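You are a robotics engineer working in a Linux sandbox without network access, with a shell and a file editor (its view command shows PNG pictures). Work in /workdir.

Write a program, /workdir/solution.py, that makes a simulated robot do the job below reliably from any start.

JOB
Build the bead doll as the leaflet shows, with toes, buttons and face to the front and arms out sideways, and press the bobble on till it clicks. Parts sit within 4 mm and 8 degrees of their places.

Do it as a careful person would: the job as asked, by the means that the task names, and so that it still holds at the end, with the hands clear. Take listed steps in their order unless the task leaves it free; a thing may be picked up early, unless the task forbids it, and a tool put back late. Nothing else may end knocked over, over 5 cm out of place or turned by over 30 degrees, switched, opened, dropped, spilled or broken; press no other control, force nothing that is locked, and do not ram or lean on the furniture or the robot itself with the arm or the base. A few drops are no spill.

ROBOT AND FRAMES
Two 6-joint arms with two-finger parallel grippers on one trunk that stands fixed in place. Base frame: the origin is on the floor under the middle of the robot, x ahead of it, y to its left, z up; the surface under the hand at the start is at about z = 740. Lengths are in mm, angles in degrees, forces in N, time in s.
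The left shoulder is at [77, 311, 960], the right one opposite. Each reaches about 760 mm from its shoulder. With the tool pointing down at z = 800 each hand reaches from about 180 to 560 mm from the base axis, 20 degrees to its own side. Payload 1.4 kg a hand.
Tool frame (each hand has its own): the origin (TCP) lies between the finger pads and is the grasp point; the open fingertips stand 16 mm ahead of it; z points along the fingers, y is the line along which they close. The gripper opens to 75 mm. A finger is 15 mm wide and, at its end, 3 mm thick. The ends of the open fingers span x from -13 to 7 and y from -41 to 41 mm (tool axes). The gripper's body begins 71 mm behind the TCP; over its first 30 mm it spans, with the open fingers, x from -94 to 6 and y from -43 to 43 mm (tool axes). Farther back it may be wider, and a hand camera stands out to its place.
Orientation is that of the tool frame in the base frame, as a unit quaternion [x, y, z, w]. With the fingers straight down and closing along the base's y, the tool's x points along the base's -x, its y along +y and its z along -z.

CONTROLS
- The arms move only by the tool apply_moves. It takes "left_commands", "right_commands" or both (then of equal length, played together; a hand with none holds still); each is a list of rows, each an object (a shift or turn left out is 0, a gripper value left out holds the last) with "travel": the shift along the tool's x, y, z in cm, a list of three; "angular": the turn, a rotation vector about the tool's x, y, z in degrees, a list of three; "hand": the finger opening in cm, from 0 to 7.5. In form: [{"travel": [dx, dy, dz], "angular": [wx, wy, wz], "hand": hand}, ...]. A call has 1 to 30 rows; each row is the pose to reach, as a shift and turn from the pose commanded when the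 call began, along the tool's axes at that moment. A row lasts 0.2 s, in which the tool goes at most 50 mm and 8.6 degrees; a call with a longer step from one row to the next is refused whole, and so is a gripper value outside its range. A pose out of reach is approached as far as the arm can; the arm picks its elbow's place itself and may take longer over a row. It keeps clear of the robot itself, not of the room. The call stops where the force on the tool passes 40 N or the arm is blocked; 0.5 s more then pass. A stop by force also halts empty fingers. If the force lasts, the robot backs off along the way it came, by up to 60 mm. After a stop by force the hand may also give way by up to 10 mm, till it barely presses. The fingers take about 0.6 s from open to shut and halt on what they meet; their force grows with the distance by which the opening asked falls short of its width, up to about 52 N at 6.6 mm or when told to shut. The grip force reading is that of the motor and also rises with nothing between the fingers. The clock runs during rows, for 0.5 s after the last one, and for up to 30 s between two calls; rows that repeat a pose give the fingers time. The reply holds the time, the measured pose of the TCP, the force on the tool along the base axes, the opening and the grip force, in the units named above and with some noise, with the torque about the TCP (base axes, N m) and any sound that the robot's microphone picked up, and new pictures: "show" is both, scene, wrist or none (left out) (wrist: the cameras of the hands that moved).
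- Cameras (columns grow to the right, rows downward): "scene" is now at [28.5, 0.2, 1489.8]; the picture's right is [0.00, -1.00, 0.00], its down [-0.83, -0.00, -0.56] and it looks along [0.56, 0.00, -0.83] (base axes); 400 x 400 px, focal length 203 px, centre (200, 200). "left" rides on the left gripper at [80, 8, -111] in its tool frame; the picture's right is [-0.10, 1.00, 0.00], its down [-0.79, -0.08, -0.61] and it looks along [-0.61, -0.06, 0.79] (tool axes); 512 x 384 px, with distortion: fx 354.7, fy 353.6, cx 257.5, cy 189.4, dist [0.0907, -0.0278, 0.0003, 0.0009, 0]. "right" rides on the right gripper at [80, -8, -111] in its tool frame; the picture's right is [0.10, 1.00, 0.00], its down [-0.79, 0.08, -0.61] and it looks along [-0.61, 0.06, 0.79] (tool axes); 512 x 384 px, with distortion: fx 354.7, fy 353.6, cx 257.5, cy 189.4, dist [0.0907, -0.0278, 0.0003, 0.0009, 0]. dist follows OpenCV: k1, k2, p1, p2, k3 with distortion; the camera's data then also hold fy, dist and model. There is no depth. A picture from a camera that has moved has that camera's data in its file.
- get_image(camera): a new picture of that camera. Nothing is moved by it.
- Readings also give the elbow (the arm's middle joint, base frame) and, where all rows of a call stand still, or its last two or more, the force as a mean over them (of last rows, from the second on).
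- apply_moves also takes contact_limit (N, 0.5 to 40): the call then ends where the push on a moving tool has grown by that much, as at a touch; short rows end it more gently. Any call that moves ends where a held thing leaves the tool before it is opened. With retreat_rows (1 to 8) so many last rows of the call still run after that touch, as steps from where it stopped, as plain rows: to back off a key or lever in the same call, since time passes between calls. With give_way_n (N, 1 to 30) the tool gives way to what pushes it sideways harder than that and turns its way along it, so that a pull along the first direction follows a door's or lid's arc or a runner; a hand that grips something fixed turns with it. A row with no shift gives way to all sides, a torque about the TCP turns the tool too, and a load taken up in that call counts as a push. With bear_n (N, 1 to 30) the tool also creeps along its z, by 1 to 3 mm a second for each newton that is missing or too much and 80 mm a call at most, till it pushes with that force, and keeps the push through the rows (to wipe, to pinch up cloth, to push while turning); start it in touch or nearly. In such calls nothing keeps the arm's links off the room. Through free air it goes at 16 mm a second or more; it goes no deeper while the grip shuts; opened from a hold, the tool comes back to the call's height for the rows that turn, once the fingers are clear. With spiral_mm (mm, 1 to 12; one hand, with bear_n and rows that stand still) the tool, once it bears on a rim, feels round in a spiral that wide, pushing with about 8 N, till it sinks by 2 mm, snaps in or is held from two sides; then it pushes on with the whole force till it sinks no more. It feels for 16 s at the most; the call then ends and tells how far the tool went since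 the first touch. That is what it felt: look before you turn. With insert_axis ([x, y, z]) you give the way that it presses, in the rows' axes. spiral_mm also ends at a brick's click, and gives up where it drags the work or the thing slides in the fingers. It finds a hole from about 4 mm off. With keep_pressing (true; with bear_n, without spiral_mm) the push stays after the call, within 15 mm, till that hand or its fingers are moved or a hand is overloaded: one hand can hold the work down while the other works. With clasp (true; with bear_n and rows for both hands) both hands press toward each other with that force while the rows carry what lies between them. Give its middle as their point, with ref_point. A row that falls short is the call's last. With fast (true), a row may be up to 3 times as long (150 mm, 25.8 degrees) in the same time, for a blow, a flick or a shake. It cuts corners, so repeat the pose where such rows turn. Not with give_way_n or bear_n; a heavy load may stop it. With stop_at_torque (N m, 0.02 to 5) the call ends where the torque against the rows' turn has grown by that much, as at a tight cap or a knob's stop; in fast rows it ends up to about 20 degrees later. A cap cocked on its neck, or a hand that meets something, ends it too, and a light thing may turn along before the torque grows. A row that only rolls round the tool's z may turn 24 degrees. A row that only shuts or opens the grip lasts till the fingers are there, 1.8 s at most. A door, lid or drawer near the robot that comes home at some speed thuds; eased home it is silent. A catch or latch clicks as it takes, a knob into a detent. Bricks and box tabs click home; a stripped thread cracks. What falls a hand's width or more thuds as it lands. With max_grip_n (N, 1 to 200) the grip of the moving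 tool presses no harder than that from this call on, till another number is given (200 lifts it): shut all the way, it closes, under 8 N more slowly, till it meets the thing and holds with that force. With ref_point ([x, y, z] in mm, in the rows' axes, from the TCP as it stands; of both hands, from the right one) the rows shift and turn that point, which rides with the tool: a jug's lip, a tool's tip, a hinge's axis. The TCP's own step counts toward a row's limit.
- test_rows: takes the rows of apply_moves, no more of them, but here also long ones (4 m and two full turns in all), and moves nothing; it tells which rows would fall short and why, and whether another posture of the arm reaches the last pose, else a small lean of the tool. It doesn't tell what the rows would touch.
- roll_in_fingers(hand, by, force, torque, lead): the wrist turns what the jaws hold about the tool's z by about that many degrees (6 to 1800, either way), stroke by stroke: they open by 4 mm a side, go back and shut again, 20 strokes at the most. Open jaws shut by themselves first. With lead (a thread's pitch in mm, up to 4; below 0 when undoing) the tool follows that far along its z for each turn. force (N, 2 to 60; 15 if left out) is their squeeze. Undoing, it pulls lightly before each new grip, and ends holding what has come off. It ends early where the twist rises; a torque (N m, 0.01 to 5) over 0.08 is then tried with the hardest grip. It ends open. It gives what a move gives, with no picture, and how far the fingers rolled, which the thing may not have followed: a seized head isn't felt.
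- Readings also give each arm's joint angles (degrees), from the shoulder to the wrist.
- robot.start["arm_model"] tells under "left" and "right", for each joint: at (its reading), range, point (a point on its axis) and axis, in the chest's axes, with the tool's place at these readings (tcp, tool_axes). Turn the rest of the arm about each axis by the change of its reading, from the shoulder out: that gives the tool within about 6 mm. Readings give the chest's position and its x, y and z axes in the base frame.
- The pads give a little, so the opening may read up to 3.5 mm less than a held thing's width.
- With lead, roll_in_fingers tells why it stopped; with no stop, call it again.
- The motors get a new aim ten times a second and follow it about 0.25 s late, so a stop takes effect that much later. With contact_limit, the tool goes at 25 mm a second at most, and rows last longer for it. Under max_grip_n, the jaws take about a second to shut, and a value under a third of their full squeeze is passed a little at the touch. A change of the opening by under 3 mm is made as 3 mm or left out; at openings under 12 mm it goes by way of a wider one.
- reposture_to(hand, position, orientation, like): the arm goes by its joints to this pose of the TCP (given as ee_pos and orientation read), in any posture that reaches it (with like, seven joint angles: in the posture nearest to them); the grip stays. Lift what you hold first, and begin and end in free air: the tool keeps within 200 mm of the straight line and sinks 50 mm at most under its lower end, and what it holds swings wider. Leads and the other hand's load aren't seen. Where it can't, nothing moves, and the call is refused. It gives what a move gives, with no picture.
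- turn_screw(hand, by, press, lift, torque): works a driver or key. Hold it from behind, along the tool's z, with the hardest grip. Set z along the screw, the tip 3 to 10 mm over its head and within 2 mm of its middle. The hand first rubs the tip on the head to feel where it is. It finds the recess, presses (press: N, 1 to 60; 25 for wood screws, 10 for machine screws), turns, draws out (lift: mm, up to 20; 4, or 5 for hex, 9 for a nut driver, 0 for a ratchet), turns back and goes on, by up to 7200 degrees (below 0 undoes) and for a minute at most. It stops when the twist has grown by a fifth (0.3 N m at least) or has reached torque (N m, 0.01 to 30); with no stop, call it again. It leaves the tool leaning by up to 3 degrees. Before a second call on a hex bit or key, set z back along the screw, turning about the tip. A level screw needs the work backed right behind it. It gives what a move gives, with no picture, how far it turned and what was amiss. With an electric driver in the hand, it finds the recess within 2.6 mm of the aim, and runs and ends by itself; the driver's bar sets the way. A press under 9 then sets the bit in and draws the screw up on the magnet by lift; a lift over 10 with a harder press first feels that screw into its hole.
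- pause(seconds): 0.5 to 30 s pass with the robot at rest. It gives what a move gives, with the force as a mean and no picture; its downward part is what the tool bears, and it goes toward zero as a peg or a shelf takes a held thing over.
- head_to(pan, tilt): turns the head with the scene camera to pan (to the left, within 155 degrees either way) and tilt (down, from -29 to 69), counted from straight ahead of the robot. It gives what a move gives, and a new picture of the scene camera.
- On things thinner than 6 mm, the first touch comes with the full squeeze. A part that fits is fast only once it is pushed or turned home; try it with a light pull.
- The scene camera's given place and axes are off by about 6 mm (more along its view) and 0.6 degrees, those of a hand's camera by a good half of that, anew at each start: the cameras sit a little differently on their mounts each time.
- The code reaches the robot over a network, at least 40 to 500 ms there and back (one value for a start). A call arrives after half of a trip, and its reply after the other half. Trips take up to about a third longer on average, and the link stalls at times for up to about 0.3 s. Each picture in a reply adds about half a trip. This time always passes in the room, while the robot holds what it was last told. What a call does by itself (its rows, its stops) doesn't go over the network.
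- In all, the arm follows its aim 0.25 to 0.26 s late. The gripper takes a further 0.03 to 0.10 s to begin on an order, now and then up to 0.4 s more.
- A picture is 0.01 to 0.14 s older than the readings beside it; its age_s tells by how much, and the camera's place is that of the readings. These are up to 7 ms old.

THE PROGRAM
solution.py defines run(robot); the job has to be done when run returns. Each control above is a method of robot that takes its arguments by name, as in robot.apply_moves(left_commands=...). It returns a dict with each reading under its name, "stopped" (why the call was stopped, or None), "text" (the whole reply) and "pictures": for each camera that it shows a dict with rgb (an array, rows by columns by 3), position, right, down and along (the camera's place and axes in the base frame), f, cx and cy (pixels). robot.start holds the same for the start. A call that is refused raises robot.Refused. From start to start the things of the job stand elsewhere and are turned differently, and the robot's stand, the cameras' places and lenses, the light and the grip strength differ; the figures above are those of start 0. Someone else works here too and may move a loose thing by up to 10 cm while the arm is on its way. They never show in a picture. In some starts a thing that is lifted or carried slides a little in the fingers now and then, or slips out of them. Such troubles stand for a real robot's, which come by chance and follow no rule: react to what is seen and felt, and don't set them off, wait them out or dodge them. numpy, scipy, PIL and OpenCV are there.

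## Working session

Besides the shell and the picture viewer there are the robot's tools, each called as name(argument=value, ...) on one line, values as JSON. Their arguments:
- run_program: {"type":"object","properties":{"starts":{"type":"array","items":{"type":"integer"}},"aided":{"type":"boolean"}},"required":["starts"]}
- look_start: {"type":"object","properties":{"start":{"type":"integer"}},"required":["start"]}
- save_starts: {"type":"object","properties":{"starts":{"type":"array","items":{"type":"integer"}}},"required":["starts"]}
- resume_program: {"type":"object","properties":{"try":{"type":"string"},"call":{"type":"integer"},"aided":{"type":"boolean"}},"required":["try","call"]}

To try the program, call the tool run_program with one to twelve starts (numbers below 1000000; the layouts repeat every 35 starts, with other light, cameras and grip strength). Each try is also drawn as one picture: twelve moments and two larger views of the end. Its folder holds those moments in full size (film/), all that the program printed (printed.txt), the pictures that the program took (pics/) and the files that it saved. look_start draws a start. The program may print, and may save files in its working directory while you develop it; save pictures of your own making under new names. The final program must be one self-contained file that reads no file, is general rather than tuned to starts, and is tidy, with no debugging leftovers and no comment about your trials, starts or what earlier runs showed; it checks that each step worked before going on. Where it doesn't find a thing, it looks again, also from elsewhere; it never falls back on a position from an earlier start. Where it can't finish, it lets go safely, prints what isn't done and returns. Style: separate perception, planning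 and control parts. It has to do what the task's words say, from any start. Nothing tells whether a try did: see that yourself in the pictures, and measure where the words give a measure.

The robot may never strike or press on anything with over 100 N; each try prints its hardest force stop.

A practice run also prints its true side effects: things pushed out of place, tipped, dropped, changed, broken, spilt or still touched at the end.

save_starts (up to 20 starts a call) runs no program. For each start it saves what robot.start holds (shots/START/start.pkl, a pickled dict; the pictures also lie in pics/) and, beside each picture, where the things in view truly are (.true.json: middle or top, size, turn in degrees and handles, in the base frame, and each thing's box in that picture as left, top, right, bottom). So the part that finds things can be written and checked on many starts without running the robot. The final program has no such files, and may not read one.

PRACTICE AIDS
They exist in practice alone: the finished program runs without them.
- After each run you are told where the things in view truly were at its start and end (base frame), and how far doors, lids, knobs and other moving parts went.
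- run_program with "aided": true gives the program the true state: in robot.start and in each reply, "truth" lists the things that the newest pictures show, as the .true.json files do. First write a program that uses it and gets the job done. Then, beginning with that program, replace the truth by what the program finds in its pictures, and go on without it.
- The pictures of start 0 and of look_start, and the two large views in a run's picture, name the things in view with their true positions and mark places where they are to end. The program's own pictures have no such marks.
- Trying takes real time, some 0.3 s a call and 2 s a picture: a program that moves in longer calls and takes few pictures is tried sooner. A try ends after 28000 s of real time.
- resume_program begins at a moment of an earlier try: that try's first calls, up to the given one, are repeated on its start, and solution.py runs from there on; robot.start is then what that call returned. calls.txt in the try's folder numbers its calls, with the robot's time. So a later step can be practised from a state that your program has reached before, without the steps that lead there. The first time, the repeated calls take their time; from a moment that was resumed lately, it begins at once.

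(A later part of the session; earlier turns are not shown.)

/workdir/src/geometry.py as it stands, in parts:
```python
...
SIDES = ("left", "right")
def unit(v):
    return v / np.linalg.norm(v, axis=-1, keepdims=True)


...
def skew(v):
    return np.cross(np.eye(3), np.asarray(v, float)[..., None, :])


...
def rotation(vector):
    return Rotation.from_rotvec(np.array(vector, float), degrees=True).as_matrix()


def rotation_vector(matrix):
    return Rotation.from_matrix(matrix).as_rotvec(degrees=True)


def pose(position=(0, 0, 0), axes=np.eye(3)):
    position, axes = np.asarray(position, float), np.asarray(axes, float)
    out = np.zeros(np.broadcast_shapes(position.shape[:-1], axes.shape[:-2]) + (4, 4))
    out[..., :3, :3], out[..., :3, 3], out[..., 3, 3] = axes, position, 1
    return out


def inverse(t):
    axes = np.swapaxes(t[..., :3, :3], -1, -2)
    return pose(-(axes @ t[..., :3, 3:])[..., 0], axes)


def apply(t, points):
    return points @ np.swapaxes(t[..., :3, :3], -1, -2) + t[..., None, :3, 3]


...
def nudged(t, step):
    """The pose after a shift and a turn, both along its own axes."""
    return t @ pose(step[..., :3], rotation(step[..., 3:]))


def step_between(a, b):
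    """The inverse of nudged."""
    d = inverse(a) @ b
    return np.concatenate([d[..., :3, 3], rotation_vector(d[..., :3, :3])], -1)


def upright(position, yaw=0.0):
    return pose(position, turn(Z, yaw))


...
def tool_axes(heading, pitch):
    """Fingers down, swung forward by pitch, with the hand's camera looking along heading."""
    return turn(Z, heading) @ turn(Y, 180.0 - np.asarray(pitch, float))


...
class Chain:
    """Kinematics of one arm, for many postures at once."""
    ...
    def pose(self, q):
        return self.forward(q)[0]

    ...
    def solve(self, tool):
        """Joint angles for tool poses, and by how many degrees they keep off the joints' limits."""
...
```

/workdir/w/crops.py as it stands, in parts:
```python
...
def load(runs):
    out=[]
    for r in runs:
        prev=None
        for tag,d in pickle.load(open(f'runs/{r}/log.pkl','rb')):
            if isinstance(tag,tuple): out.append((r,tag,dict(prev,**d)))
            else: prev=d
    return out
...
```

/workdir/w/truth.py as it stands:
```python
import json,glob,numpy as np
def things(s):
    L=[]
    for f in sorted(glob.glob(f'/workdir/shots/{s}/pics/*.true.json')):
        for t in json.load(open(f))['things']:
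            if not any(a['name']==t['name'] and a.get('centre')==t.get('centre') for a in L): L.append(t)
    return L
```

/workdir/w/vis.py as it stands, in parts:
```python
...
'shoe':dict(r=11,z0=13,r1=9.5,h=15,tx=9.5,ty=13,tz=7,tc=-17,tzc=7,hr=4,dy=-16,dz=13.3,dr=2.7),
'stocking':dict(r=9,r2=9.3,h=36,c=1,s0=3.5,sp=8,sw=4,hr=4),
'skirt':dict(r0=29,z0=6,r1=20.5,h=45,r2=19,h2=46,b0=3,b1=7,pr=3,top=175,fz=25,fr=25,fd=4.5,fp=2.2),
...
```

```bash
cd /workdir; cat > src/shapes.py <<'E'
from geometry import *
from functools import lru_cache
from scipy.spatial import ConvexHull
# ---- begin
# ======================================================================================
# Shapes: every part is a few convex solids. Its hole runs along z and its front faces -y.
# ======================================================================================
TABLE = 740.0

# A paint is log(red / green), log(blue / green) and log(brightness) against the table top,
# followed by the spread of each.
PAINTS = {
    "red": (0.97, 0.22, -0.7, 0.25, 0.15, 0.6), "auburn": (0.62, -0.26, -0.8, 0.17, 0.2, 0.6),
    "walnut": (0.15, 0.05, -1.05, 0.14, 0.15, 0.4), "white": (-0.14, 0.26, 0.1, 0.07, 0.09, 0.5),
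    "pink": (0.31, 0.43, -0.05, 0.1, 0.1, 0.45), "purple": (0.19, 0.85, -0.55, 0.15, 0.2, 0.55),
    "skin": (0.09, 0.05, -0.1, 0.07, 0.09, 0.45), "green": (-0.5, -0.22, -0.75, 0.22, 0.18, 0.5),
    "teal": (-1.1, 0.35, -0.65, 0.45, 0.12, 0.5), "yellow": (0.1, -0.9, -0.35, 0.1, 0.35, 0.5),
    "beech": (0.03, -0.08, -0.25, 0.08, 0.13, 0.45), "black": (-0.1, 0.25, -1.4, 0.18, 0.2, 0.5),
    "hole": (0.2, 0.1, -1.6, 0.9, 0.9, 0.7), "rose": (0.4, 0.28, -0.2, 0.15, 0.12, 0.5),
    "table": (0.0, 0.0, -0.1, 0.04, 0.07, 0.35),
}
PAINT_NAMES = list(PAINTS)
PAINT_TABLE = np.array(list(PAINTS.values()), np.float32)
BEVELS = unit(np.array([d for d in np.ndindex(3, 3, 3) if d != (1, 1, 1)]) - 1.0)


class Solid:
    """A convex solid of one paint. A mark is a small spot that shows which way a part faces."""

    def __init__(self, paint, corners, mark=False):
        self.paint, self.corners, self.mark = PAINT_NAMES.index(paint), np.asarray(corners, float), mark
        self.planes = np.unique(np.round(ConvexHull(self.corners).equations, 4), axis=0).astype(np.float32)
        self.centre = (self.corners.min(0) + self.corners.max(0)) / 2
        self.radius = np.linalg.norm(self.corners - self.centre, axis=1).max()

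    def hit(self, origin, rays):
        """Distance along each ray to the solid, infinite where it misses."""
        found = np.full(len(rays), np.inf)
        offset = self.centre - origin
        near = np.flatnonzero(offset @ offset - (rays @ offset) ** 2 < self.radius ** 2)
        if len(near):
            slope = rays[near].astype(np.float32) @ self.planes[:, :3].T
            depth = -(self.planes[:, :3] @ origin + self.planes[:, 3]).astype(np.float32)
            with np.errstate(divide="ignore", invalid="ignore"):
                crossing = depth / slope
            enter = np.where(slope < 0, crossing, 0).max(1)
            found[near] = np.where(enter < np.where(slope >= 0, crossing, np.inf).min(1), enter, np.inf)
        return found

    def skin(self, spacing):
        """Points strewn over the surface."""
        low, high = self.corners.min(0), self.corners.max(0)
        grid = np.stack(np.meshgrid(*[np.linspace(a, b, int((b - a) / spacing) + 2) for a, b in zip(low, high)]), -1)
        grid = grid.reshape(-1, 3)
        height = grid @ self.planes[:, :3].T + self.planes[:, 3]
        gap = height.max(1)
        points = (grid - gap[:, None] * self.planes[height.argmax(1), :3])[np.abs(gap) < 0.6 * spacing]
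        return np.vstack([self.corners, points])


def lathe(profile, at=(0, 0, 0), sides=32, arc=None):
    a = np.radians(np.linspace(0, 360, sides, endpoint=False) if arc is None else np.linspace(*arc, sides))
    return np.vstack([np.c_[r * np.cos(a), r * np.sin(a), np.full(sides, z)] for r, z in profile]) + at


def ball(radius, at, low=-0.99, high=0.99, sides=24, rings=11):
    a = np.linspace(np.arcsin(low), np.arcsin(high), rings)
    return lathe(zip(np.cos(a), np.sin(a)), sides=sides) * radius + at


def block(low, high):
    return np.array([np.where(pick, high, low) for pick in np.ndindex(2, 2, 2)], float)


def peg(radius, foot, top, x=0.0):
    return Solid("beech", lathe([(radius, foot), (radius, top - 3.5), (0.7, top)], (x, 0, 0), 16))


def hole(height, radius=3.4, x=0.0):
    return Solid("hole", lathe([(radius, height - 0.15), (radius, height + 0.15)], (x, 0, 0), 16))


def limb(a, b, radius):
    return Solid("skin", np.vstack([ball(radius, end, sides=12, rings=7) for end in (a, b)]))


def spot(paint, size, radius, angle, height):
    """A mark on a round part, at an angle from its front."""
    return Solid(paint, apply(upright((0, 0, height), angle), ball(size, (0, -radius, 0), sides=10, rings=5)), True)


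def part_shapes():
    both = (-1, 1)
    petals = np.radians(np.arange(30, 390, 60))
    return {
        "plinth": [Solid("walnut", lathe([(54.8, 0), (54.8, 8.1)], sides=48)),
                   Solid("walnut", lathe([(50.1, 8.1), (50.1, 14.4), (48.7, 15.2)], sides=48)),
                   *[peg(2.9, 15.2, 85, 15 * s) for s in both]],
        "rest": [Solid("walnut", block((-64.3, -24.4, 0), (64.3, 24.4, 9))),
                 *[Solid("beech", lathe([(4.45, 9), (4.45, 51.4)], (26 * s, 0, 0), 16)) for s in both],
                 *[peg(2.6, 51.4, 65, 26 * s) for s in both]],
        "shoe": [Solid("red", lathe([(10.2, 0), (10.2, 12.7), (8.7, 14.1)])),
                 Solid("red", ball((9.5, 12.2, 7.4), (0, -17.5, 3.8), low=-0.5)), hole(14.1, 3.6),
                 spot("yellow", (2.8, 2.8, 1.5), 18.4, 0, 11.7)],
        "stocking": [Solid("white", lathe([(9, 0), (9, 34.4), (8.4, 35)], sides=24)), hole(35), hole(0),
                     *[Solid("black", lathe([(9.1, z), (9.1, z + 3.4)], sides=24)) for z in (3.3, 11.3, 19.3, 27.3)]],
        "skirt": [Solid("teal", lathe([(28.75, 0), (28.75, 11.3), (19.9, 39), (16.7, 39.9)])), peg(2.9, 39.9, 175),
                  Solid("white", lathe([(29.05, 3.2), (29.05, 7.2)])),
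                  *[spot("white", (2, 1.2, 2), 24.9 - 1.1 * np.cos(a), 11.3 * np.sin(a), 24 + 4.9 * np.cos(a))
                    for a in petals]],
        "flounce": [Solid("pink", lathe([(24.85, 0), (24.85, 7.5), (15.2, 14.3), (11.4, 14.6)])), hole(14.6, 4)],
        "sash": [Solid("yellow", lathe([(14.2, 0), (14.2, 6.8), (12.7, 8.2)])), hole(8.2)],
        "bodice": [Solid("purple", lathe([(13.1, 0), (15.25, 14.6), (15.4, 32.3), (12.7, 35.2)])),
                   Solid("purple", block((-31, -4.45, 13.8), (31, 4.45, 19.3))), hole(35.2),
                   *[peg(2.6, 19.3, 34.1, 27 * s) for s in both],
                   *[spot("white", 2.1, r, 0, z) for r, z in ((14, 8.8), (15, 17.7), (15, 26.6))]],
        "arm": [Solid("purple", ball(9.6, (0, 0, 7.4), -0.77, 0.77)), hole(14.8, 3.2), hole(0, 3.2),
                limb((11.1, 0, 5.3), (16.5, 0, -6.5), 4.2), limb((16.5, 0, -6.5), (20.5, 0, -30.8), 4.2),
                Solid("skin", ball(5.3, (20.6, 0, -32.5), sides=16, rings=7))],
        "ruff": [Solid("white", lathe([(18.9, 0), (20.6, 4.7), (19.2, 6.9)])), hole(6.9)],
        "head": [Solid("skin", ball(19, (0, 0, 15.8), -0.83, 0.84, 32, 13)), hole(31.7),
                 *[spot("black", (1.7, 1.3, 2.2), 18.4, 19 * s, 17.2) for s in both],
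                 *[spot("rose", 1.9, 18.3, 32 * s, 12) for s in both], spot("red", (3, 1.2, 1.3), 17.6, 0, 9.3)],
        "wig": [Solid("auburn", lathe([(22.4, 18.2), (18.9, 27), (11.8, 33.3)])),
                Solid("auburn", lathe([(24, 0), (22.4, 18.2)], sides=22, arc=(-24, 204))), hole(33.3),
                *[Solid("auburn", ball((2.7, 2.7, 9.6), (20.4 * s, -11.7, 9.1), sides=12, rings=7)) for s in both]],
        "hat": [Solid("green", lathe([(27, 0), (27, 1.8), (14.5, 4)])),
                Solid("green", lathe([(14.5, 1.8), (14.5, 13.3), (12.4, 15.5)])),
                Solid("yellow", lathe([(15.1, 2), (15.1, 7.5)])), hole(15.5)],
        "bobble": [Solid("red", ball(9.7, (0, 0, 8.5), -0.875, 0.995, 32, 13))],
    }


SHAPES = part_shapes()


@lru_cache(None)
def skin_points(kind):
    spacing = 7.0 if kind in ("plinth", "rest") else 3.5
    points = np.vstack([solid.skin(spacing if solid.radius > 45 else 3.5) for solid in SHAPES[kind] if not solid.mark])
    return points[np.sort(np.unique(np.round(points / 3.0), axis=0, return_index=True)[1])]
E
cat > src/vision.py <<'E'
from shapes import *
import cv2
from functools import cached_property
# ---- begin
# ======================================================================================
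# Perception, part 1: fitting shapes to a picture. Poses here are in the camera's frame.
# ======================================================================================
CONTRAST = np.array([[0.3, 0.3, 0.3], [1, -1, 0], [0.5, 0.5, -1]], np.float32).T


def table_colour(rgb):
    """Samples of the bare table top in a picture: the white balance for all paints."""
    samples = cv2.blur(rgb.astype(np.float32), (5, 5))[::6, ::6].reshape(-1, 3) + 1
    red, blue = np.log(samples[:, 0] / samples[:, 1]), np.log(samples[:, 2] / samples[:, 1])
    return samples[(red > 0.08) & (red < 0.42) & (blue < -0.15) & (blue > -0.55) & (samples[:, 1] > 55)]


def log_colour(colour):
    c = np.maximum(colour, 0) + 0.03
    return np.stack([np.log(c[..., 0] / c[..., 1]), np.log(c[..., 2] / c[..., 1]), np.log(c.mean(-1))], -1)


def likeness(colour, paint):
    return np.exp(-0.25 * (((colour - paint[..., :3]) / paint[..., 3:]) ** 2).sum(-1))


def sample(image, pixels):
    flat = np.asarray(pixels, np.float32).reshape(-1, pixels.shape[-2], 2)
    values = cv2.remap(image, flat, None, cv2.INTER_LINEAR, borderMode=cv2.BORDER_REPLICATE)
    return values.reshape(pixels.shape[:-1] + image.shape[2:])


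class Picture:
    def __init__(self, data, white):
        self.rgb = data["rgb"]
        self.image = cv2.GaussianBlur(self.rgb.astype(np.float32), (0, 0), 0.6) / np.float32(white)
        self.focal = np.array([data["f"], data.get("fy", data["f"])])
        self.centre = np.array([data["cx"], data["cy"]])
        self.distortion = np.array(data.get("dist", np.zeros(5)), float)
        self.size = np.array(self.rgb.shape[1::-1])
        self.paint_maps = {}

    @cached_property
    def colours(self):
        return log_colour(cv2.GaussianBlur(self.image, (0, 0), 0.7))

    def paint_map(self, paint):
        """How surely each pixel shows that paint, from 0 to 1."""
        if paint not in self.paint_maps:
            own, table = (likeness(self.colours, PAINT_TABLE[k]) for k in (paint, -1))
            self.paint_maps[paint] = own / (own + table + 0.15) * 1.15
        return self.paint_maps[paint]

    def project(self, points):
        depth = np.maximum(points[..., 2], 1)
        x, y = points[..., 0] / depth, points[..., 1] / depth
        r = np.minimum(x * x + y * y, 1.6)
        k1, k2, p1, p2, _ = self.distortion
        gain = 1 + k1 * r + k2 * r * r
        return np.stack([x * gain + 2 * p1 * x * y + p2 * (r + 2 * x * x),
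                         y * gain + p1 * (r + 2 * y * y) + 2 * p2 * x * y], -1) * self.focal + self.centre

    def rays(self, pixels):
        matrix = np.array([[self.focal[0], 0, self.centre[0]], [0, self.focal[1], self.centre[1]], [0, 0, 1]])
        flat = cv2.undistortPoints(np.asarray(pixels, float).reshape(-1, 1, 2), matrix, self.distortion)[:, 0]
        return unit(np.c_[flat, np.ones(len(flat))])

    def holds(self, pixels, border=3):
        return ((pixels > border) & (pixels < self.size - 1 - border)).all(-1)

    def flow(self, place, points):
        """Pixel motion of a shape's points for each of the six parts of a step of its pose."""
        seen = apply(place, points)
        lens = np.zeros((len(points), 2, 3))
        lens[:, 0, 0] = lens[:, 1, 1] = 1
        lens[:, :, 2] = -seen[:, :2] / seen[:, 2:]
        lens = lens @ place[:3, :3] * (self.focal[0] / seen[:, 2, None, None])
        return np.concatenate([lens, -np.radians(lens @ skew(points))], -1)


def cast(shapes, rays):
    """For each ray: the distance to the first solid, the number of its shape, and its paint."""
    nearest, owner, paint = np.full(len(rays), np.inf), np.full(len(rays), -1), np.full(len(rays), -1)
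    middle = unit(rays.sum(0))
    spread = np.arccos(np.clip((rays @ middle).min(), -1, 1))
    for number, (place, solids) in enumerate(shapes):
        origin, local, towards = -place[:3, 3] @ place[:3, :3], rays @ place[:3, :3], middle @ place[:3, :3]
        for solid in solids:
            offset = solid.centre - origin
            distance = np.sqrt(offset @ offset)
            if distance > solid.radius and (np.arccos(min(1.0, offset @ towards / distance))
                                            > spread + np.arcsin(solid.radius / distance)):
                continue
            found = solid.hit(origin, local)
            closer = found < nearest
            nearest[closer], owner[closer], paint[closer] = found[closer], number, solid.paint
    return nearest, owner, paint


class Outline:
    """Points on the visible edges of a shape, with the outward normal and the paint of each."""

    def __init__(self, picture, place, solids, others=()):
        rows = [np.zeros((0, 7))]
        for number, solid in enumerate(solids):
            seen = apply(place, solid.corners)
            pixels = picture.project(seen)
            if seen[:, 2].min() < 15 or not picture.holds(pixels, -150).any():
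                continue
            a = cv2.convexHull((seen[:, :2] / seen[:, 2:]).astype(np.float32) * 350, returnPoints=False).ravel()
            b = np.roll(a, -1)
            side = pixels[b] - pixels[a]
            length = np.linalg.norm(side, axis=1) + 1e-9
            along = np.r_[0, np.cumsum(length)]
            if along[-1] < 9:
                continue
            count = int(np.clip(along[-1] / 3, 6, 200))
            at = (np.arange(count) + 0.5) * along[-1] / count
            i = np.searchsorted(along, at) - 1
            share = (at - along[i]) / length[i]
            share = (share * seen[a[i], 2] / (share * seen[a[i], 2] + (1 - share) * seen[b[i], 2]))[:, None]
            rows.append(np.c_[solid.corners[a[i]] * (1 - share) + solid.corners[b[i]] * share,
                              side[i, 1] / length[i], -side[i, 0] / length[i],
                              np.full(count, solid.paint), np.full(count, number)])
        rows = np.vstack(rows)
        seen = apply(place, rows[:, :3])
        pixels = picture.project(seen)
        keep = picture.holds(pixels)
        if keep.any():
            rays = picture.rays(pixels[keep] + np.array([-0.6, 0.5, 2.0])[:, None, None] * rows[keep, 3:5])
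            found, owner, paint = (v.reshape(3, -1) for v in cast([(place, solids), *others], rays))
            distance, own = np.linalg.norm(seen[keep], axis=1), rows[keep, 5]
            keep[keep] = ((owner[0] == 0) & (paint[0] == own) & (paint[1] != own) & (np.abs(found[0] - distance) < 12)
                          & (found[1] > distance - 4) & ((owner[2] == 0) | (found[2] > distance - 4)))
        self.points, self.normals, self.pixels = rows[keep, :3], rows[keep, 3:5], pixels[keep]
        self.paints, self.solids = rows[keep, 5:].astype(int).T

    def __len__(self):
        return len(self.points)

    def best_shift(self, picture, spread):
        """The shift in the picture, with the given covariance, that lays the outline best on its paints."""
        reach = np.minimum(3.5 * np.sqrt(np.diag(spread)), 90)
        pitch = max(1.0, reach.max() / 20)
        shifts = np.stack(np.meshgrid(*[np.arange(-(r // pitch), r // pitch + 1) * pitch for r in reach]), -1)
        shifts = shifts.reshape(-1, 2)
        score, thin = np.zeros(len(shifts)), slice(None, None, len(self) // 150 + 1)
        pixels, normals, paints = self.pixels[thin], self.normals[thin] * (1 + pitch / 2), self.paints[thin]
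        for paint in set(paints):
            mine = paints == paint
            for sign in (-1, 1):
                score -= sign * sample(picture.paint_map(paint), shifts[:, None] + (pixels + sign * normals)[mine]).sum(1)
        far = (shifts @ np.linalg.inv(spread + np.eye(2)) * shifts).sum(1)
        return shifts[np.argmax(score / len(pixels) - 0.006 * far)]

    def edges(self, picture, reach):
        """The edge in the picture next to each point, sought along its normal, and how far it is trusted."""
        steps = np.arange(-2 * reach - 5, 2 * reach + 6) / 2
        line = self.pixels[:, None] + steps[:, None] * self.normals[:, None]
        tangent = (self.normals[:, ::-1] * [1, -1])[:, None]
        profile = sum(sample(picture.image, line + k * tangent) for k in (-1, 0, 1)) / 3
        steps = steps[5:-5]

        def around(*offsets):
            return sum(profile[:, 5 + k:5 + k + len(steps)] for k in offsets) / len(offsets)

        strength = np.linalg.norm((around(1, 2) - around(-1, -2)) @ CONTRAST, axis=-1)
        inner, outer = (likeness(log_colour(around(3 * s, 4 * s)), PAINT_TABLE[self.paints, None]) for s in (-1, 1))
        peak = np.zeros(strength.shape, bool)
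        peak[:, 1:-1] = (strength[:, 1:-1] >= strength[:, :-2]) & (strength[:, 1:-1] > strength[:, 2:])
        score = (peak * np.sqrt(strength) * (inner + 0.03) / (inner + outer + 0.06) * (inner + 0.15)
                 * np.exp(-0.5 * (steps / reach) ** 2))
        i, k = np.arange(len(self)), np.clip(score.argmax(1), 1, len(steps) - 2)
        before, top, after = strength[i, k - 1], strength[i, k], strength[i, k + 1]
        offset = steps[k] + 0.25 * np.clip((before - after) / np.minimum(before - 2 * top + after, -1e-6), -1, 1)
        trust = (score[i, k] > 0) * top ** 2 / (top ** 2 + 0.06 ** 2) * np.clip(inner[i, k] * 4, 0, 1)
        return self.pixels + offset[:, None] * self.normals, trust


class Fit:
    """A shape fitted to a picture, from an expected pose and the covariance of a step from it."""

    def __init__(self, picture, expected, spread, solids, others=()):
        self.place, self.quality, self.count = expected, 0.0, 0
        outline = Outline(picture, expected, solids, others)
        if len(outline) < 8:
            return
        flow = picture.flow(expected, outline.points.mean(0)[None])[0]
        drift = flow @ spread @ flow.T
        step = np.zeros(6)
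        if np.trace(drift) > 2:
            step = spread @ flow.T @ np.linalg.solve(drift + np.eye(2), outline.best_shift(picture, drift))
        for reach in (5, 3, 2):
            self.place = nudged(expected, step)
            outline = Outline(picture, self.place, solids, others)
            if len(outline) < 8:
                return
            targets, trust = outline.edges(picture, reach)
            for _ in range(3):
                miss = ((targets - picture.project(apply(self.place, outline.points))) * outline.normals).sum(1)
                slope = np.einsum("ni,nij->nj", outline.normals, picture.flow(self.place, outline.points))
                weight = trust / (1 + (miss / (0.3 * reach)) ** 2) / (0.45 * reach) ** 2
                self.weigh(slope, miss, weight)
                step = spread @ np.linalg.solve(self.information @ spread + np.eye(6), self.pull + self.information @ step)
                self.linearised, self.place = self.place, nudged(expected, step)
        self.outline, self.count = outline, len(outline)
        self.agreement = trust * (np.abs(miss) < 1.2)
        self.quality = float(self.agreement.mean())

    def weigh(self, slope, miss, weight):
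        """Normal equations of the step, allowing for edges that all lie a little too far in or out."""
        common = weight @ slope
        share = 1 / (weight.sum() + 0.35 ** -2)
        self.information = slope.T @ (slope * weight[:, None]) - share * np.outer(common, common)
        self.pull = (weight * miss) @ slope - share * common * (weight @ miss)
E
cat > w/fing.py <<'E'
import sys; sys.path.insert(0,'/workdir/src')
from vision import *
import pickle
from scipy.optimize import least_squares
np.set_printoptions(precision=2,suppress=True,linewidth=200)
def campose(p): return pose(p['position'],rotation(rotation_vector(np.c_[p['right'],p['down'],p['along']])))
def mount(st,side): return inverse(Chain(st,side).tool)@campose(st['pictures'][side])
# levels: z, xfront, xback, yin_front, yin_back, yout_front, yout_back
P=np.array([[16,-7,2,0,0,2.5,2.5],[-12,-31,4,1,1,7,8],[-58,-70,6,3,3,20,26]],float)
def ring(l,w,s): z,xf,xb,a,b,c,d=l; return [(xf,s*(w/2+a),z),(xb,s*(w/2+b),z),(xf,s*(w/2+c),z),(xb,s*(w/2+d),z)]
def corners(P,w): return [np.array(ring(P[i],w,s)+ring(P[i+1],w,s)) for s in (-1,1) for i in (0,1)]
def solids(P,w): return [Solid('black',c) for c in corners(P,w)]
def body(w): return [Solid('black',block((-94,-w/2-26,-80),(8,w/2+26,-57)))]
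def draw(pic,shapes,sc=2):
    im=cv2.resize(pic.rgb,None,fx=sc,fy=sc,interpolation=cv2.INTER_CUBIC)
    for i,(T,S) in enumerate(shapes):
        o=Outline(pic,T,S,shapes[:i]+shapes[i+1:])
        for u in o.pixels: cv2.circle(im,tuple(np.round((u+.5)*sc-.5).astype(int)),0 if sc<3 else 1,(0,255,255),-1)
    return im
if __name__=='__main__':
    st=pickle.load(open('/workdir/shots/0/start.pkl','rb')); M={s:mount(st,s) for s in SIDES}
    for k in (0,5,20):
        s2=pickle.load(open(f'/workdir/shots/{k}/start.pkl','rb')); print(mount(s2,'right')[:3].ravel()*np.tile([100,100,100,1],3))
    L=pickle.load(open('/workdir/runs/011_start0/log.pkl','rb')); V=[]
    for tag,cam,p,arms in L:
        pic=Picture(p,np.array([170,135,100.]))
        if tag[0]=='own': V.append(dict(pic=pic,T=inverse(M['right']),w=arms['right'][2],own='r',others=[]))
        else: V.append(dict(pic=pic,T=inverse(campose(p))@arms['right'][0],w=75,own=None,others=[(inverse(M['left']),solids(P,79)+body(75))]))
    for v in V:
        if not v['own']:
            f=Fit(v['pic'],v['T'],np.diag([14.]*3+[2.5]*3)**2,solids(P,75),v['others']+[(v['T'],body(75))]); print(f.quality,step_between(v['T'],f.place)); v['T']=f.place
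    pickle.dump((V,M),open('/workdir/w/fing.pkl','wb'))
    cv2.imwrite('/workdir/w/a.png',np.vstack([np.hstack([draw(V[i]['pic'],[(V[i]['T'],solids(P,V[i]['w'])+body(V[i]['w']))]+V[i]['others'],1)[::-1,::-1,::-1] for i in r]) for r in ((0,4,9),(11,13,17))]))
E
python3 w/fing.py
```

```text
[   9.83  -78.75  -60.85   80.88   99.52    7.76    6.03   -8.33   -0.03  -61.14   79.13 -110.55]
[   9.53  -78.66  -61.01   81.01   99.54    7.51    5.87   -8.12   -0.04  -61.29   79.02 -110.69]
[   9.9   -78.71  -60.88   79.84   99.51    7.87    6.01   -7.29    0.06  -61.18   79.1  -109.37]
0.8011260628700256 [  2.19   4.79 -14.97  -0.23   1.82   0.57]
0.5625999569892883 [  5.51  11.44 -15.86  -2.68   1.31   0.75]
0.8312052488327026 [ -0.37  -1.21 -10.9    1.96   0.93   0.99]
0.9207863807678223 [  2.17   2.68 -12.43   2.51   2.16   0.62]
0.7684462070465088 [ 5.02 -1.44 -7.87  0.76  4.78 -0.56]
0.7187974452972412 [ 5.18  3.23 -9.08  0.83  6.07 -0.08]
0.854881227016449 [  1.03   0.05 -12.57  -1.14  -0.86   0.67]
0.9187355637550354 [  2.99  -4.03 -12.57  -1.08  -1.92  -0.05]
0.75926673412323 [-4.6  -3.03 -5.94  0.52  0.85  0.06]
0.6007382273674011 [ 0.   -1.39 -7.84  0.39  1.03  0.39]
```

View /workdir/w/a.png

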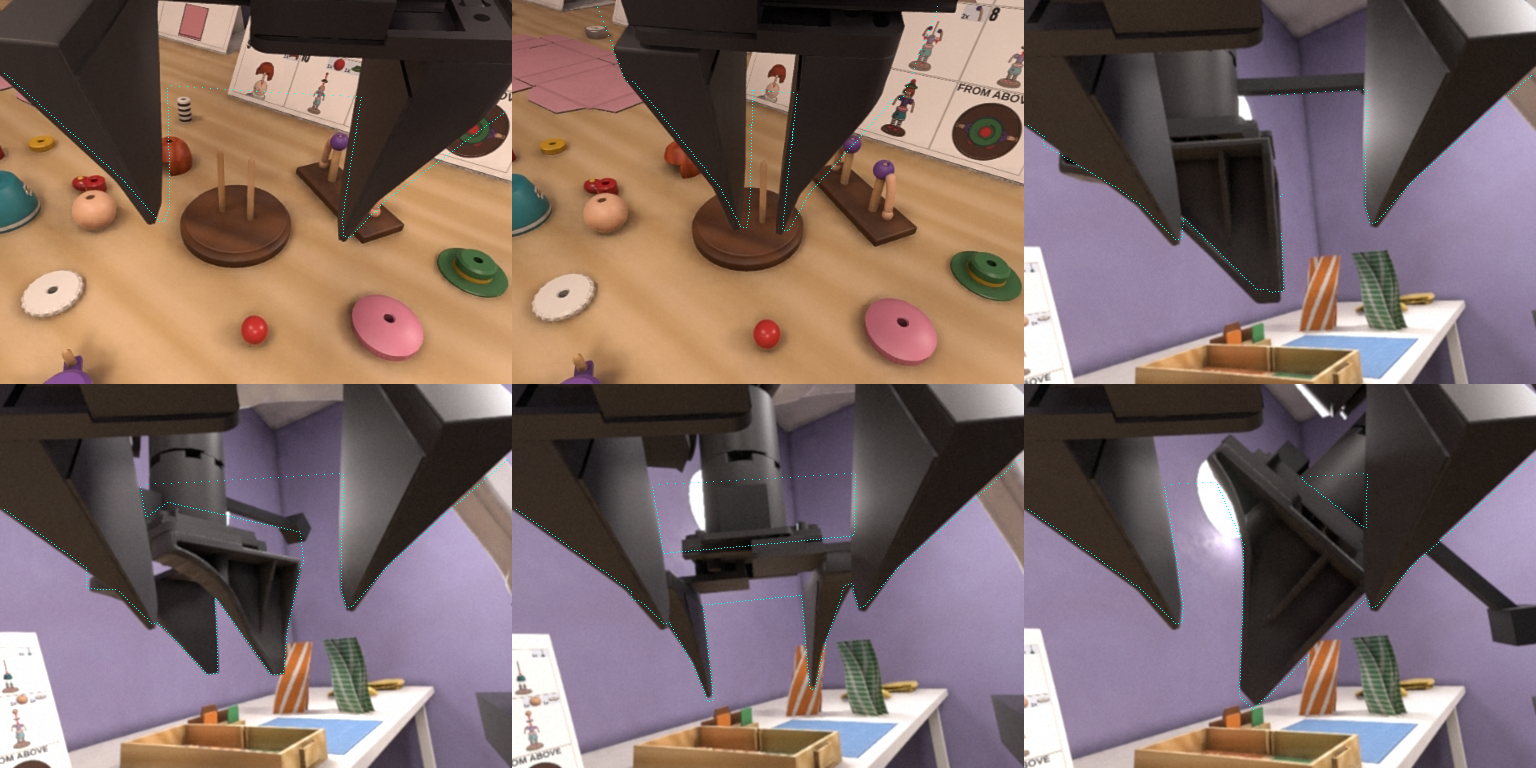

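```bash
cd /workdir; cat > w/fing2.py <<'E'
from fing import *
import fing
V,M=pickle.load(open('/workdir/w/fing.pkl','rb'))
for v in V: v['grp']='r0' if v['own'] else id(v); v['sig']=np.array([3,3,3,.3,.3,.3]) if v['own'] else np.array([20,20,20,4,4,4.])
for k in range(1,35,1):
    st=pickle.load(open(f'/workdir/shots/{k}/start.pkl','rb'))
    for s in SIDES:
        p=st['pictures'][s]; t=table_colour(p['rgb'])
        if len(t)<1200 or st[s+'_width']<74: continue
        V.append(dict(pic=Picture(p,np.median(t,0)),T=inverse(mount(st,s)),w=st[s+'_width'],own=s,others=[],grp=(k,s),sig=np.array([3,3,3,.3,.3,.3])))
print(len(V))
P=np.array([[16,-7,2,0,0,2.5,2.5],[-14,-33,4,3,1.5,7,8],[-62,-70,6,6,3,20,26]],float); P0=P.copy()
body=lambda w:[Solid('black',block((-94,-w/2-24,-90),(8,w/2+24,-66)))]
G=list(dict.fromkeys(v['grp'] for v in V)); X={g:np.zeros(6) for g in G}; sig={v['grp']:v['sig'] for v in V}
def place(v,x): return inverse(nudged(inverse(v['T']),x)) if v['own'] else nudged(v['T'],x)
for it,reach in enumerate((14,10,8,6,4,3,3,2,2)):
    obs=[]
    for v in V:
        T=place(v,X[v['grp']]); S=solids(P,v['w']); o=Outline(v['pic'],T,S,v['others']+[(T,body(v['w']))])
        if len(o)<10: continue
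        keep=o.points[:,2]>-52
        to,tr=o.edges(v['pic'],reach); C=corners(P,v['w']); W=np.zeros((len(o),8))
        for i,(p,k) in enumerate(zip(o.points,o.solids)):
            c=C[k]; d=c[None]-c[:,None]; t=np.clip(((p-c[:,None])*d).sum(-1)/((d*d).sum(-1)+1e-9),0,1); e=np.linalg.norm(c[:,None]+t[...,None]*d-p,axis=-1)
            a,b=np.unravel_index(e.argmin(),e.shape); W[i,a]+=1-t[a,b]; W[i,b]+=t[a,b]
        obs.append((v,o,to,tr*keep*(1 if v['grp']=='r0' or not v['own'] else 0.3),W))
    def res(ob,P,x):
        v,o,to,tr,W=ob; pts=np.einsum('nk,nkj->nj',W,np.array(corners(P,v['w']))[o.solids]); return ((v['pic'].project(apply(place(v,x),pts))-to)*o.normals).sum(1)
    for inner in range(2):
        n=21+6*len(G); H=np.zeros((n,n)); g=np.zeros(n); allr=[]
        for ob in obs:
            x=X[ob[0]['grp']]; r=res(ob,P,x); J=np.array([(res(ob,P+e.reshape(3,7)*.01,x)-r)/.01 for e in np.eye(21)]+[(res(ob,P,x+e*.01)-r)/.01 for e in np.eye(6)]).T
            w=ob[3]/(1+(r/(reach/4))**2)/(reach/2)**2; k=G.index(ob[0]['grp']); ix=np.r_[:21,21+6*k:27+6*k]
            H[np.ix_(ix,ix)]+=J.T@(J*w[:,None]); g[ix]+=J.T@(w*r); allr.append(np.abs(r[ob[3]>0.1]))
        ps=np.ones((3,7))*3; ps[0,0]=.3; ps[2,0]=.1; ps[0,3:5]=.3
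        s=np.r_[ps.ravel(),np.concatenate([sig[k] for k in G])]; cur=np.r_[(P-P0).ravel(),np.concatenate([X[k] for k in G])]
        d=-np.linalg.solve(H+np.diag(s**-2.),g+cur/s**2); P=P+d[:21].reshape(3,7)
        for k,gg in enumerate(G): X[gg]=X[gg]+d[21+6*k:27+6*k]
    print(reach,np.percentile(np.concatenate(allr),[50,80,95]))
print(P); A=np.array([X[g] for g in G if isinstance(g,tuple)]); print(A.mean(0),A.std(0),np.abs(A).max(0),X['r0'])
ims=[]
for i in (0,4,9,11,13,17):
    v=V[i]; T=place(v,X[v['grp']]); ims.append(draw(v['pic'],[(T,solids(P,v['w'])+body(v['w']))],1)[::-1,::-1,::-1])
cv2.imwrite('/workdir/w/a.png',np.vstack([np.hstack(ims[:3]),np.hstack(ims[3:])]))
E
time python3 w/fing2.py
```

```text
84
14 [1.16 2.8  5.87]
10 [0.37 0.91 2.11]
8 [0.28 0.63 1.36]
6 [0.23 0.49 1.02]
4 [0.17 0.4  0.82]
3 [0.15 0.35 0.72]
3 [0.14 0.34 0.68]
2 [0.12 0.31 0.6 ]
2 [0.12 0.31 0.59]
[[ 15.66  -6.05   5.72  -0.1    0.05   3.02   2.79]
 [-11.08 -29.5    5.83   0.72   0.78   6.87   7.46]
 [-61.99 -75.91   6.25   4.28   4.05  26.43  28.22]]
[ 0.15 -0.12  0.28 -0.    0.03  0.02] [1.78 1.94 4.21 0.12 0.09 0.18] [3.96 6.89 8.82 0.28 0.25 0.51] [-2.52 -1.9   1.56 -0.06 -0.03 -0.17]
real	0m15.846s
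user	0m15.236s
sys	0m0.410s
```

View /workdir/w/a.png

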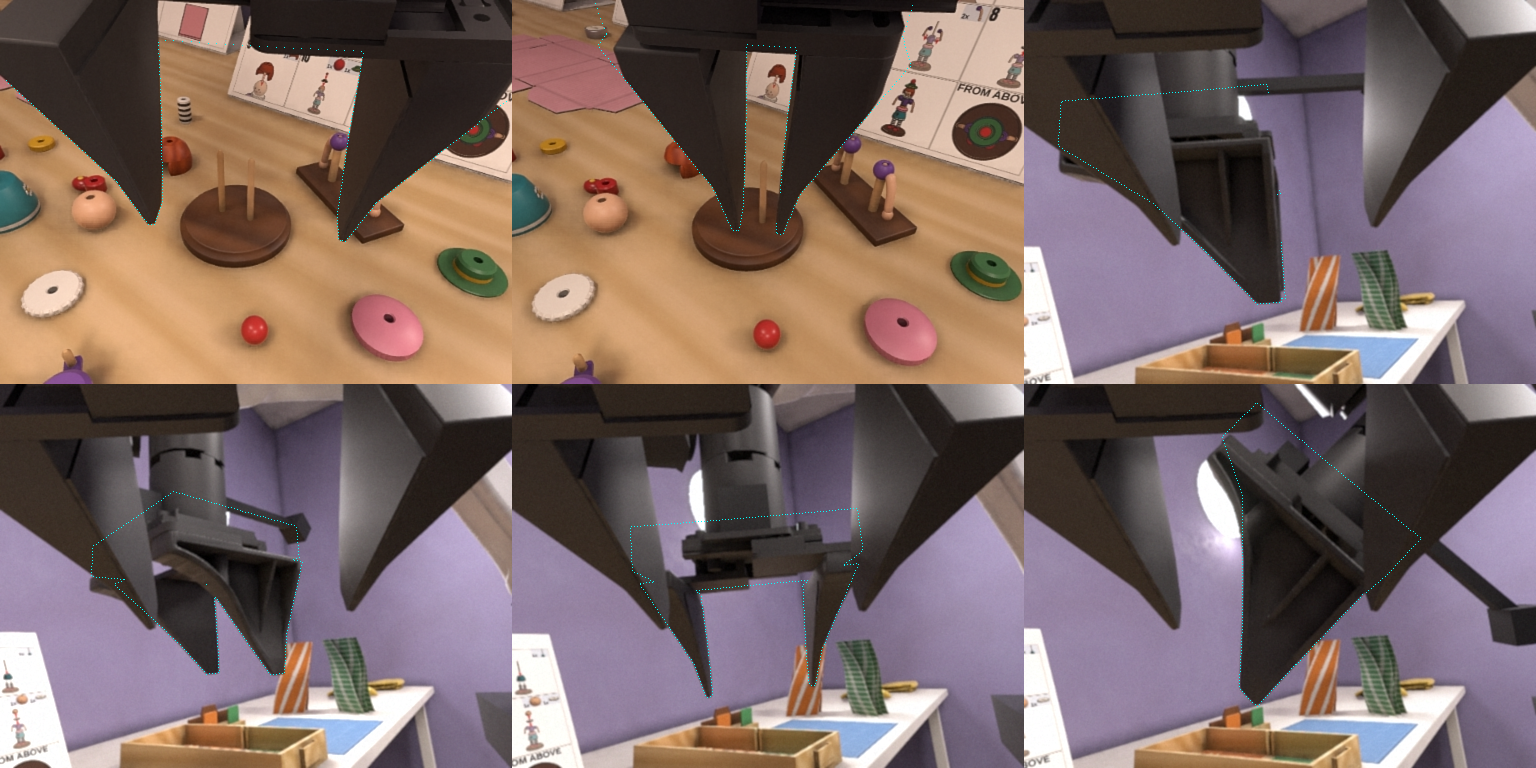

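```bash
cd /workdir; cat >> src/shapes.py <<'E'


# The hand, in the tool's frame. A finger is given by sections: z, x from, x to, y from, y to.
OPEN = 75.0
FINGER = ((15.7, -6.0, 5.8, 0.0, 2.9), (-11.1, -29.5, 5.8, 0.75, 7.2), (-62.0, -76.0, 6.2, 4.15, 27.3))
CAMERA_BOX = {"left": (87.0, 8.0, -120.0), "right": (87.0, -8.0, -120.0)}


def finger_corners(lower, upper):
    return np.array([(x, y, section[0]) for section in (lower, upper) for x in section[1:3] for y in section[3:]])


@lru_cache(64)
def finger_shape(opening):
    return [Solid("black", (finger_corners(*FINGER[i:i + 2]) + Y * opening / 2) * [1, sign, 1])
            for sign in (-1, 1) for i in (0, 1)]


@lru_cache(64)
def palm_shape(opening):
    half = opening / 2 + 28
    return [Solid("black", block((-97, -half, -84), (9, half, -61 - 5))),
            Solid("black", lathe([(30, -200), (30, -84)], (-44, 0, 0), 12))]
E
sed -i 's/-61 - 5/-66/' src/shapes.py
cat > w/survey.py <<'E'
import sys; sys.path.insert(0,'/workdir/src')
from vision import *
from fing import mount
from truth import things
import pickle
st=pickle.load(open('/workdir/shots/0/start.pkl','rb'))
P=np.array([t['centre'][:2] for s in range(35) for t in things(s) if t['name'].startswith(('doll','strip','hat','arm r'))])
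H=ConvexHull(P); g=np.stack(np.meshgrid(np.arange(150,780,20),np.arange(-340,480,20)),-1).reshape(-1,2)
g=g[(g@H.equations[:,:2].T+H.equations[:,2]).max(1)<25]; G=np.c_[g,np.full(len(g),755)]; print(len(G),P[H.vertices].tolist())
C={s:Chain(st,s) for s in SIDES}; cand=[]
for s in SIDES:
    pic=Picture(st['pictures'][s],np.ones(3)); M=mount(st,s); sg=1 if s=='left' else -1
    uv=np.stack(np.meshgrid(np.arange(0,512,4),np.arange(0,384,4)),-1); free=(cast([(inverse(M),finger_shape(75)+palm_shape(75))],pic.rays(uv))[1]<0).reshape(96,128)
    free=cv2.erode(np.pad(free,1).astype(np.uint8),np.ones((17,17)))[1:-1,1:-1]
    for x in (260,320,380,430):
      for y in (-80,0,80,160,240,320,400):
        for h in range(-90,91,30):
          for pt in (-30,-15,0,15):
            T=pose([x,sg*y,985],tool_axes(h,pt)); q,room=C[s].solve(T)
            cam=T@M
            if room<10 or cam[0,3]<170 or np.linalg.norm(cam[:2,3]-C[s].base[:2])<170 or np.linalg.norm(T[:2,3]-C[s].base[:2])<200: continue
            X_=apply(inverse(cam),G); u=pic.project(X_); ok=pic.holds(u)&(X_[:,2]>0); i=np.clip(u/4,0,[127,95]).astype(int)
            t=(885-755)/(cam[2,3]-755); xs=G[:,0]+(cam[0,3]-G[:,0])*t
            d=np.linalg.norm(X_,axis=1); cand.append((s,x,sg*y,h,pt,q,(ok&(free[i[:,1],i[:,0]]>0)&(xs>170))*np.clip((560-d)/120,0,1)))
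print(len(cand)); have={s:np.zeros(len(G)) for s in SIDES}; out=[]
def util(h): 
    t=h['left']+h['right']; return np.minimum(t,1).sum()*2+np.minimum(t,2).sum()+0.15*np.minimum(t,3).sum()+0.15*sum(np.minimum(h[s],1).sum() for s in SIDES)
def pick(rest):
    have={s:sum((c[6] for c in rest if c[0]==s),np.zeros(len(G))) for s in SIDES}
    return max((c for c in cand if all(o[0]!=c[0] or np.abs(o[5]-c[5]).max()>28 for o in rest)),key=lambda c:util({s:have[s]+c[6]*(s==c[0]) for s in SIDES}))
for k in range(12): out.append(pick(out))
for rep in range(2):
    for k in range(len(out)): out[k]=pick(out[:k]+out[k+1:])
t=sum(c[6] for c in out); print([(t>=v).mean() for v in (0.5,1,2,3)])
for c in sorted(out,key=lambda c:(c[0],c[5][5])): print(c[:5],c[5].round(),c[6].sum().round())
E
time python3 w/survey.py
```

```text
863 [[444.0, -296.0], [629.0, -201.0], [694.0, -6.0], [705.0, 83.0], [718.0, 278.0], [687.0, 313.0], [384.0, 421.0], [203.0, 369.0], [176.0, 360.0], [182.0, 271.0], [194.0, 130.0], [209.0, -3.0], [274.0, -166.0], [290.0, -190.0]]
351
[np.float64(0.9559675550405562), np.float64(0.8922363847045192), np.float64(0.6037079953650057), np.float64(0.17265353418308227)]
('left', 320, 400, -90, 0) [ -12.   -1.  105.   77.   90. -102.] 152.0
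('left', 320, 400, -60, 0) [-12.   4. 100.  77.  90. -72.] 157.0
('left', 260, 160, -90, 0) [ 43.  -0. 104.  76.  90. -47.] 129.0
('left', 430, 160, -30, 15) [21. 23. 74. 67. 88. -9.] 163.0
('left', 430, 160, 0, 15) [21. 24. 74. 68. 95. 20.] 158.0
('left', 430, 160, 30, 15) [ 21.  25.  72.  74. 102.  50.] 154.0
('left', 260, 160, 30, 0) [ 26.  -1. 105.  77.  90.  56.] 178.0
('left', 320, -80, 60, -30) [ 41.  33.  72.  70.  61. 102.] 131.0
('right', 320, -320, 60, 15) [ -5.  -4. 107.  71.  76. -64.] 125.0
('right', 320, -160, 60, 15) [ 28.   1. 101.  65.  82. -31.] 164.0
('right', 430, -80, 30, 15) [31. 33. 61. 72. 90.  1.] 156.0
('right', 430, -160, -30, 15) [ 21.  25.  72.  74. 102.  50.] 93.0
real	0m2.181s
user	0m1.808s
sys	0m0.165s
```

```bash
cd /workdir; sed -i 's/for pt in (-30,-15,0,15):/for pt,z in [(a,b) for a in (-30,-15,0,15) for b in (985,1040)]:/; s/T=pose(\[x,sg\*y,985\]/T=pose([x,sg*y,z]/; s/cand.append((s,x,sg\*y,h,pt,q/cand.append((s,x,sg*y,(z,h),pt,q/; s/(560-d)\/120/(600-d)\/130/; s/range(-90,91,30)/range(-120,121,20)/; s/room<10/room<7/; s/np.ones((17,17))/np.ones((13,13))/; s/range(12): out/range(14): out/; s/for x in (260,320,380,430)/for x in (220,270,320,370,420)/' w/survey.py; cat >> w/survey.py <<'E'
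im=np.full((32,42),' ')
for p,v in zip(g,t): im[31-(p[0]-150)//20,41-(p[1]+340)//20]=str(min(9,int(v+.3)))
print('\n'.join(''.join(r) for r in im))
E
python3 w/survey.py | tail -48
```

```text
1230
[np.float64(0.9988412514484357), np.float64(0.9779837775202781), np.float64(0.8922363847045192), np.float64(0.6187717265353418)]
('left', 420, 400, (985, -80), 0) [ -9.  22.  77.  81.  90. -89.] 235.0
('left', 270, 400, (985, -80), -15) [ -4. -10. 116.  75. 105. -84.] 129.0
('left', 420, 80, (985, -80), 15) [ 31.  32.  61.  77.  79. -48.] 211.0
('left', 370, 0, (985, -40), 15) [44. 33. 60. 72. 91.  4.] 201.0
('left', 420, 240, (985, 0), 15) [ 9. 16. 84. 65. 92.  9.] 185.0
('left', 420, 160, (985, 40), 15) [ 21.  24.  74.  75. 103.  60.] 193.0
('left', 420, 160, (1040, 100), -30) [  3.  13.  87.  73.  61. 105.] 255.0
('left', 420, 0, (1040, 80), -30) [ 25.  33.  59.  80.  61. 108.] 248.0
('left', 320, 240, (1040, 120), -30) [-13. -18. 116.  72.  61. 110.] 233.0
('right', 420, -320, (985, 80), 15) [ -3.  19.  80.  79.  75. -83.] 189.0
('right', 420, -80, (985, 80), 15) [ 31.  32.  61.  77.  79. -48.] 234.0
('right', 270, 80, (985, 60), 15) [61. 34. 59. 72. 90.  1.] 209.0
('right', 270, -160, (985, 20), 0) [32.  5. 98. 77. 90. 12.] 221.0
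('right', 370, -160, (985, -20), 15) [ 24.  12.  90.  68. 100.  43.] 151.0
                                          
                                          
         11000011111                      
        011112111211111111                
        012321122322231122122             
       0023322222222233222222222          
       1233332223223344344322222333       
       22332232332334454443222223332      
      222332233332234565544322223322      
      3334333322343355555533222343222     
     23443333333344445455532433334322     
     334333333333444555664355443443333    
     334333333435654455665455443543333    
    33334333444667655467554666655433322   
    123455555567666555566656666654432222  
    333434444454656554445666666654322322  
   23334344443456554433445555666443223222 
   2333244454345665443334455555544422322  
   2332244334456665433333345555543322233  
  2222234344445666643333324455544433322   
  112222444445665553333332444553444332    
   11133444444432333222222233333333332    
   2234455433333233433222123332333333     
   223444433333333244333233333223333      
   223333443333332344333333333322332      
    2333334443323234433443333433311       
    23333344432243334444433343322         
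    133334433332233345444333422           
     23444332222133444432222              
     232112222223233322211                
     12111111231211                       
                                          
```

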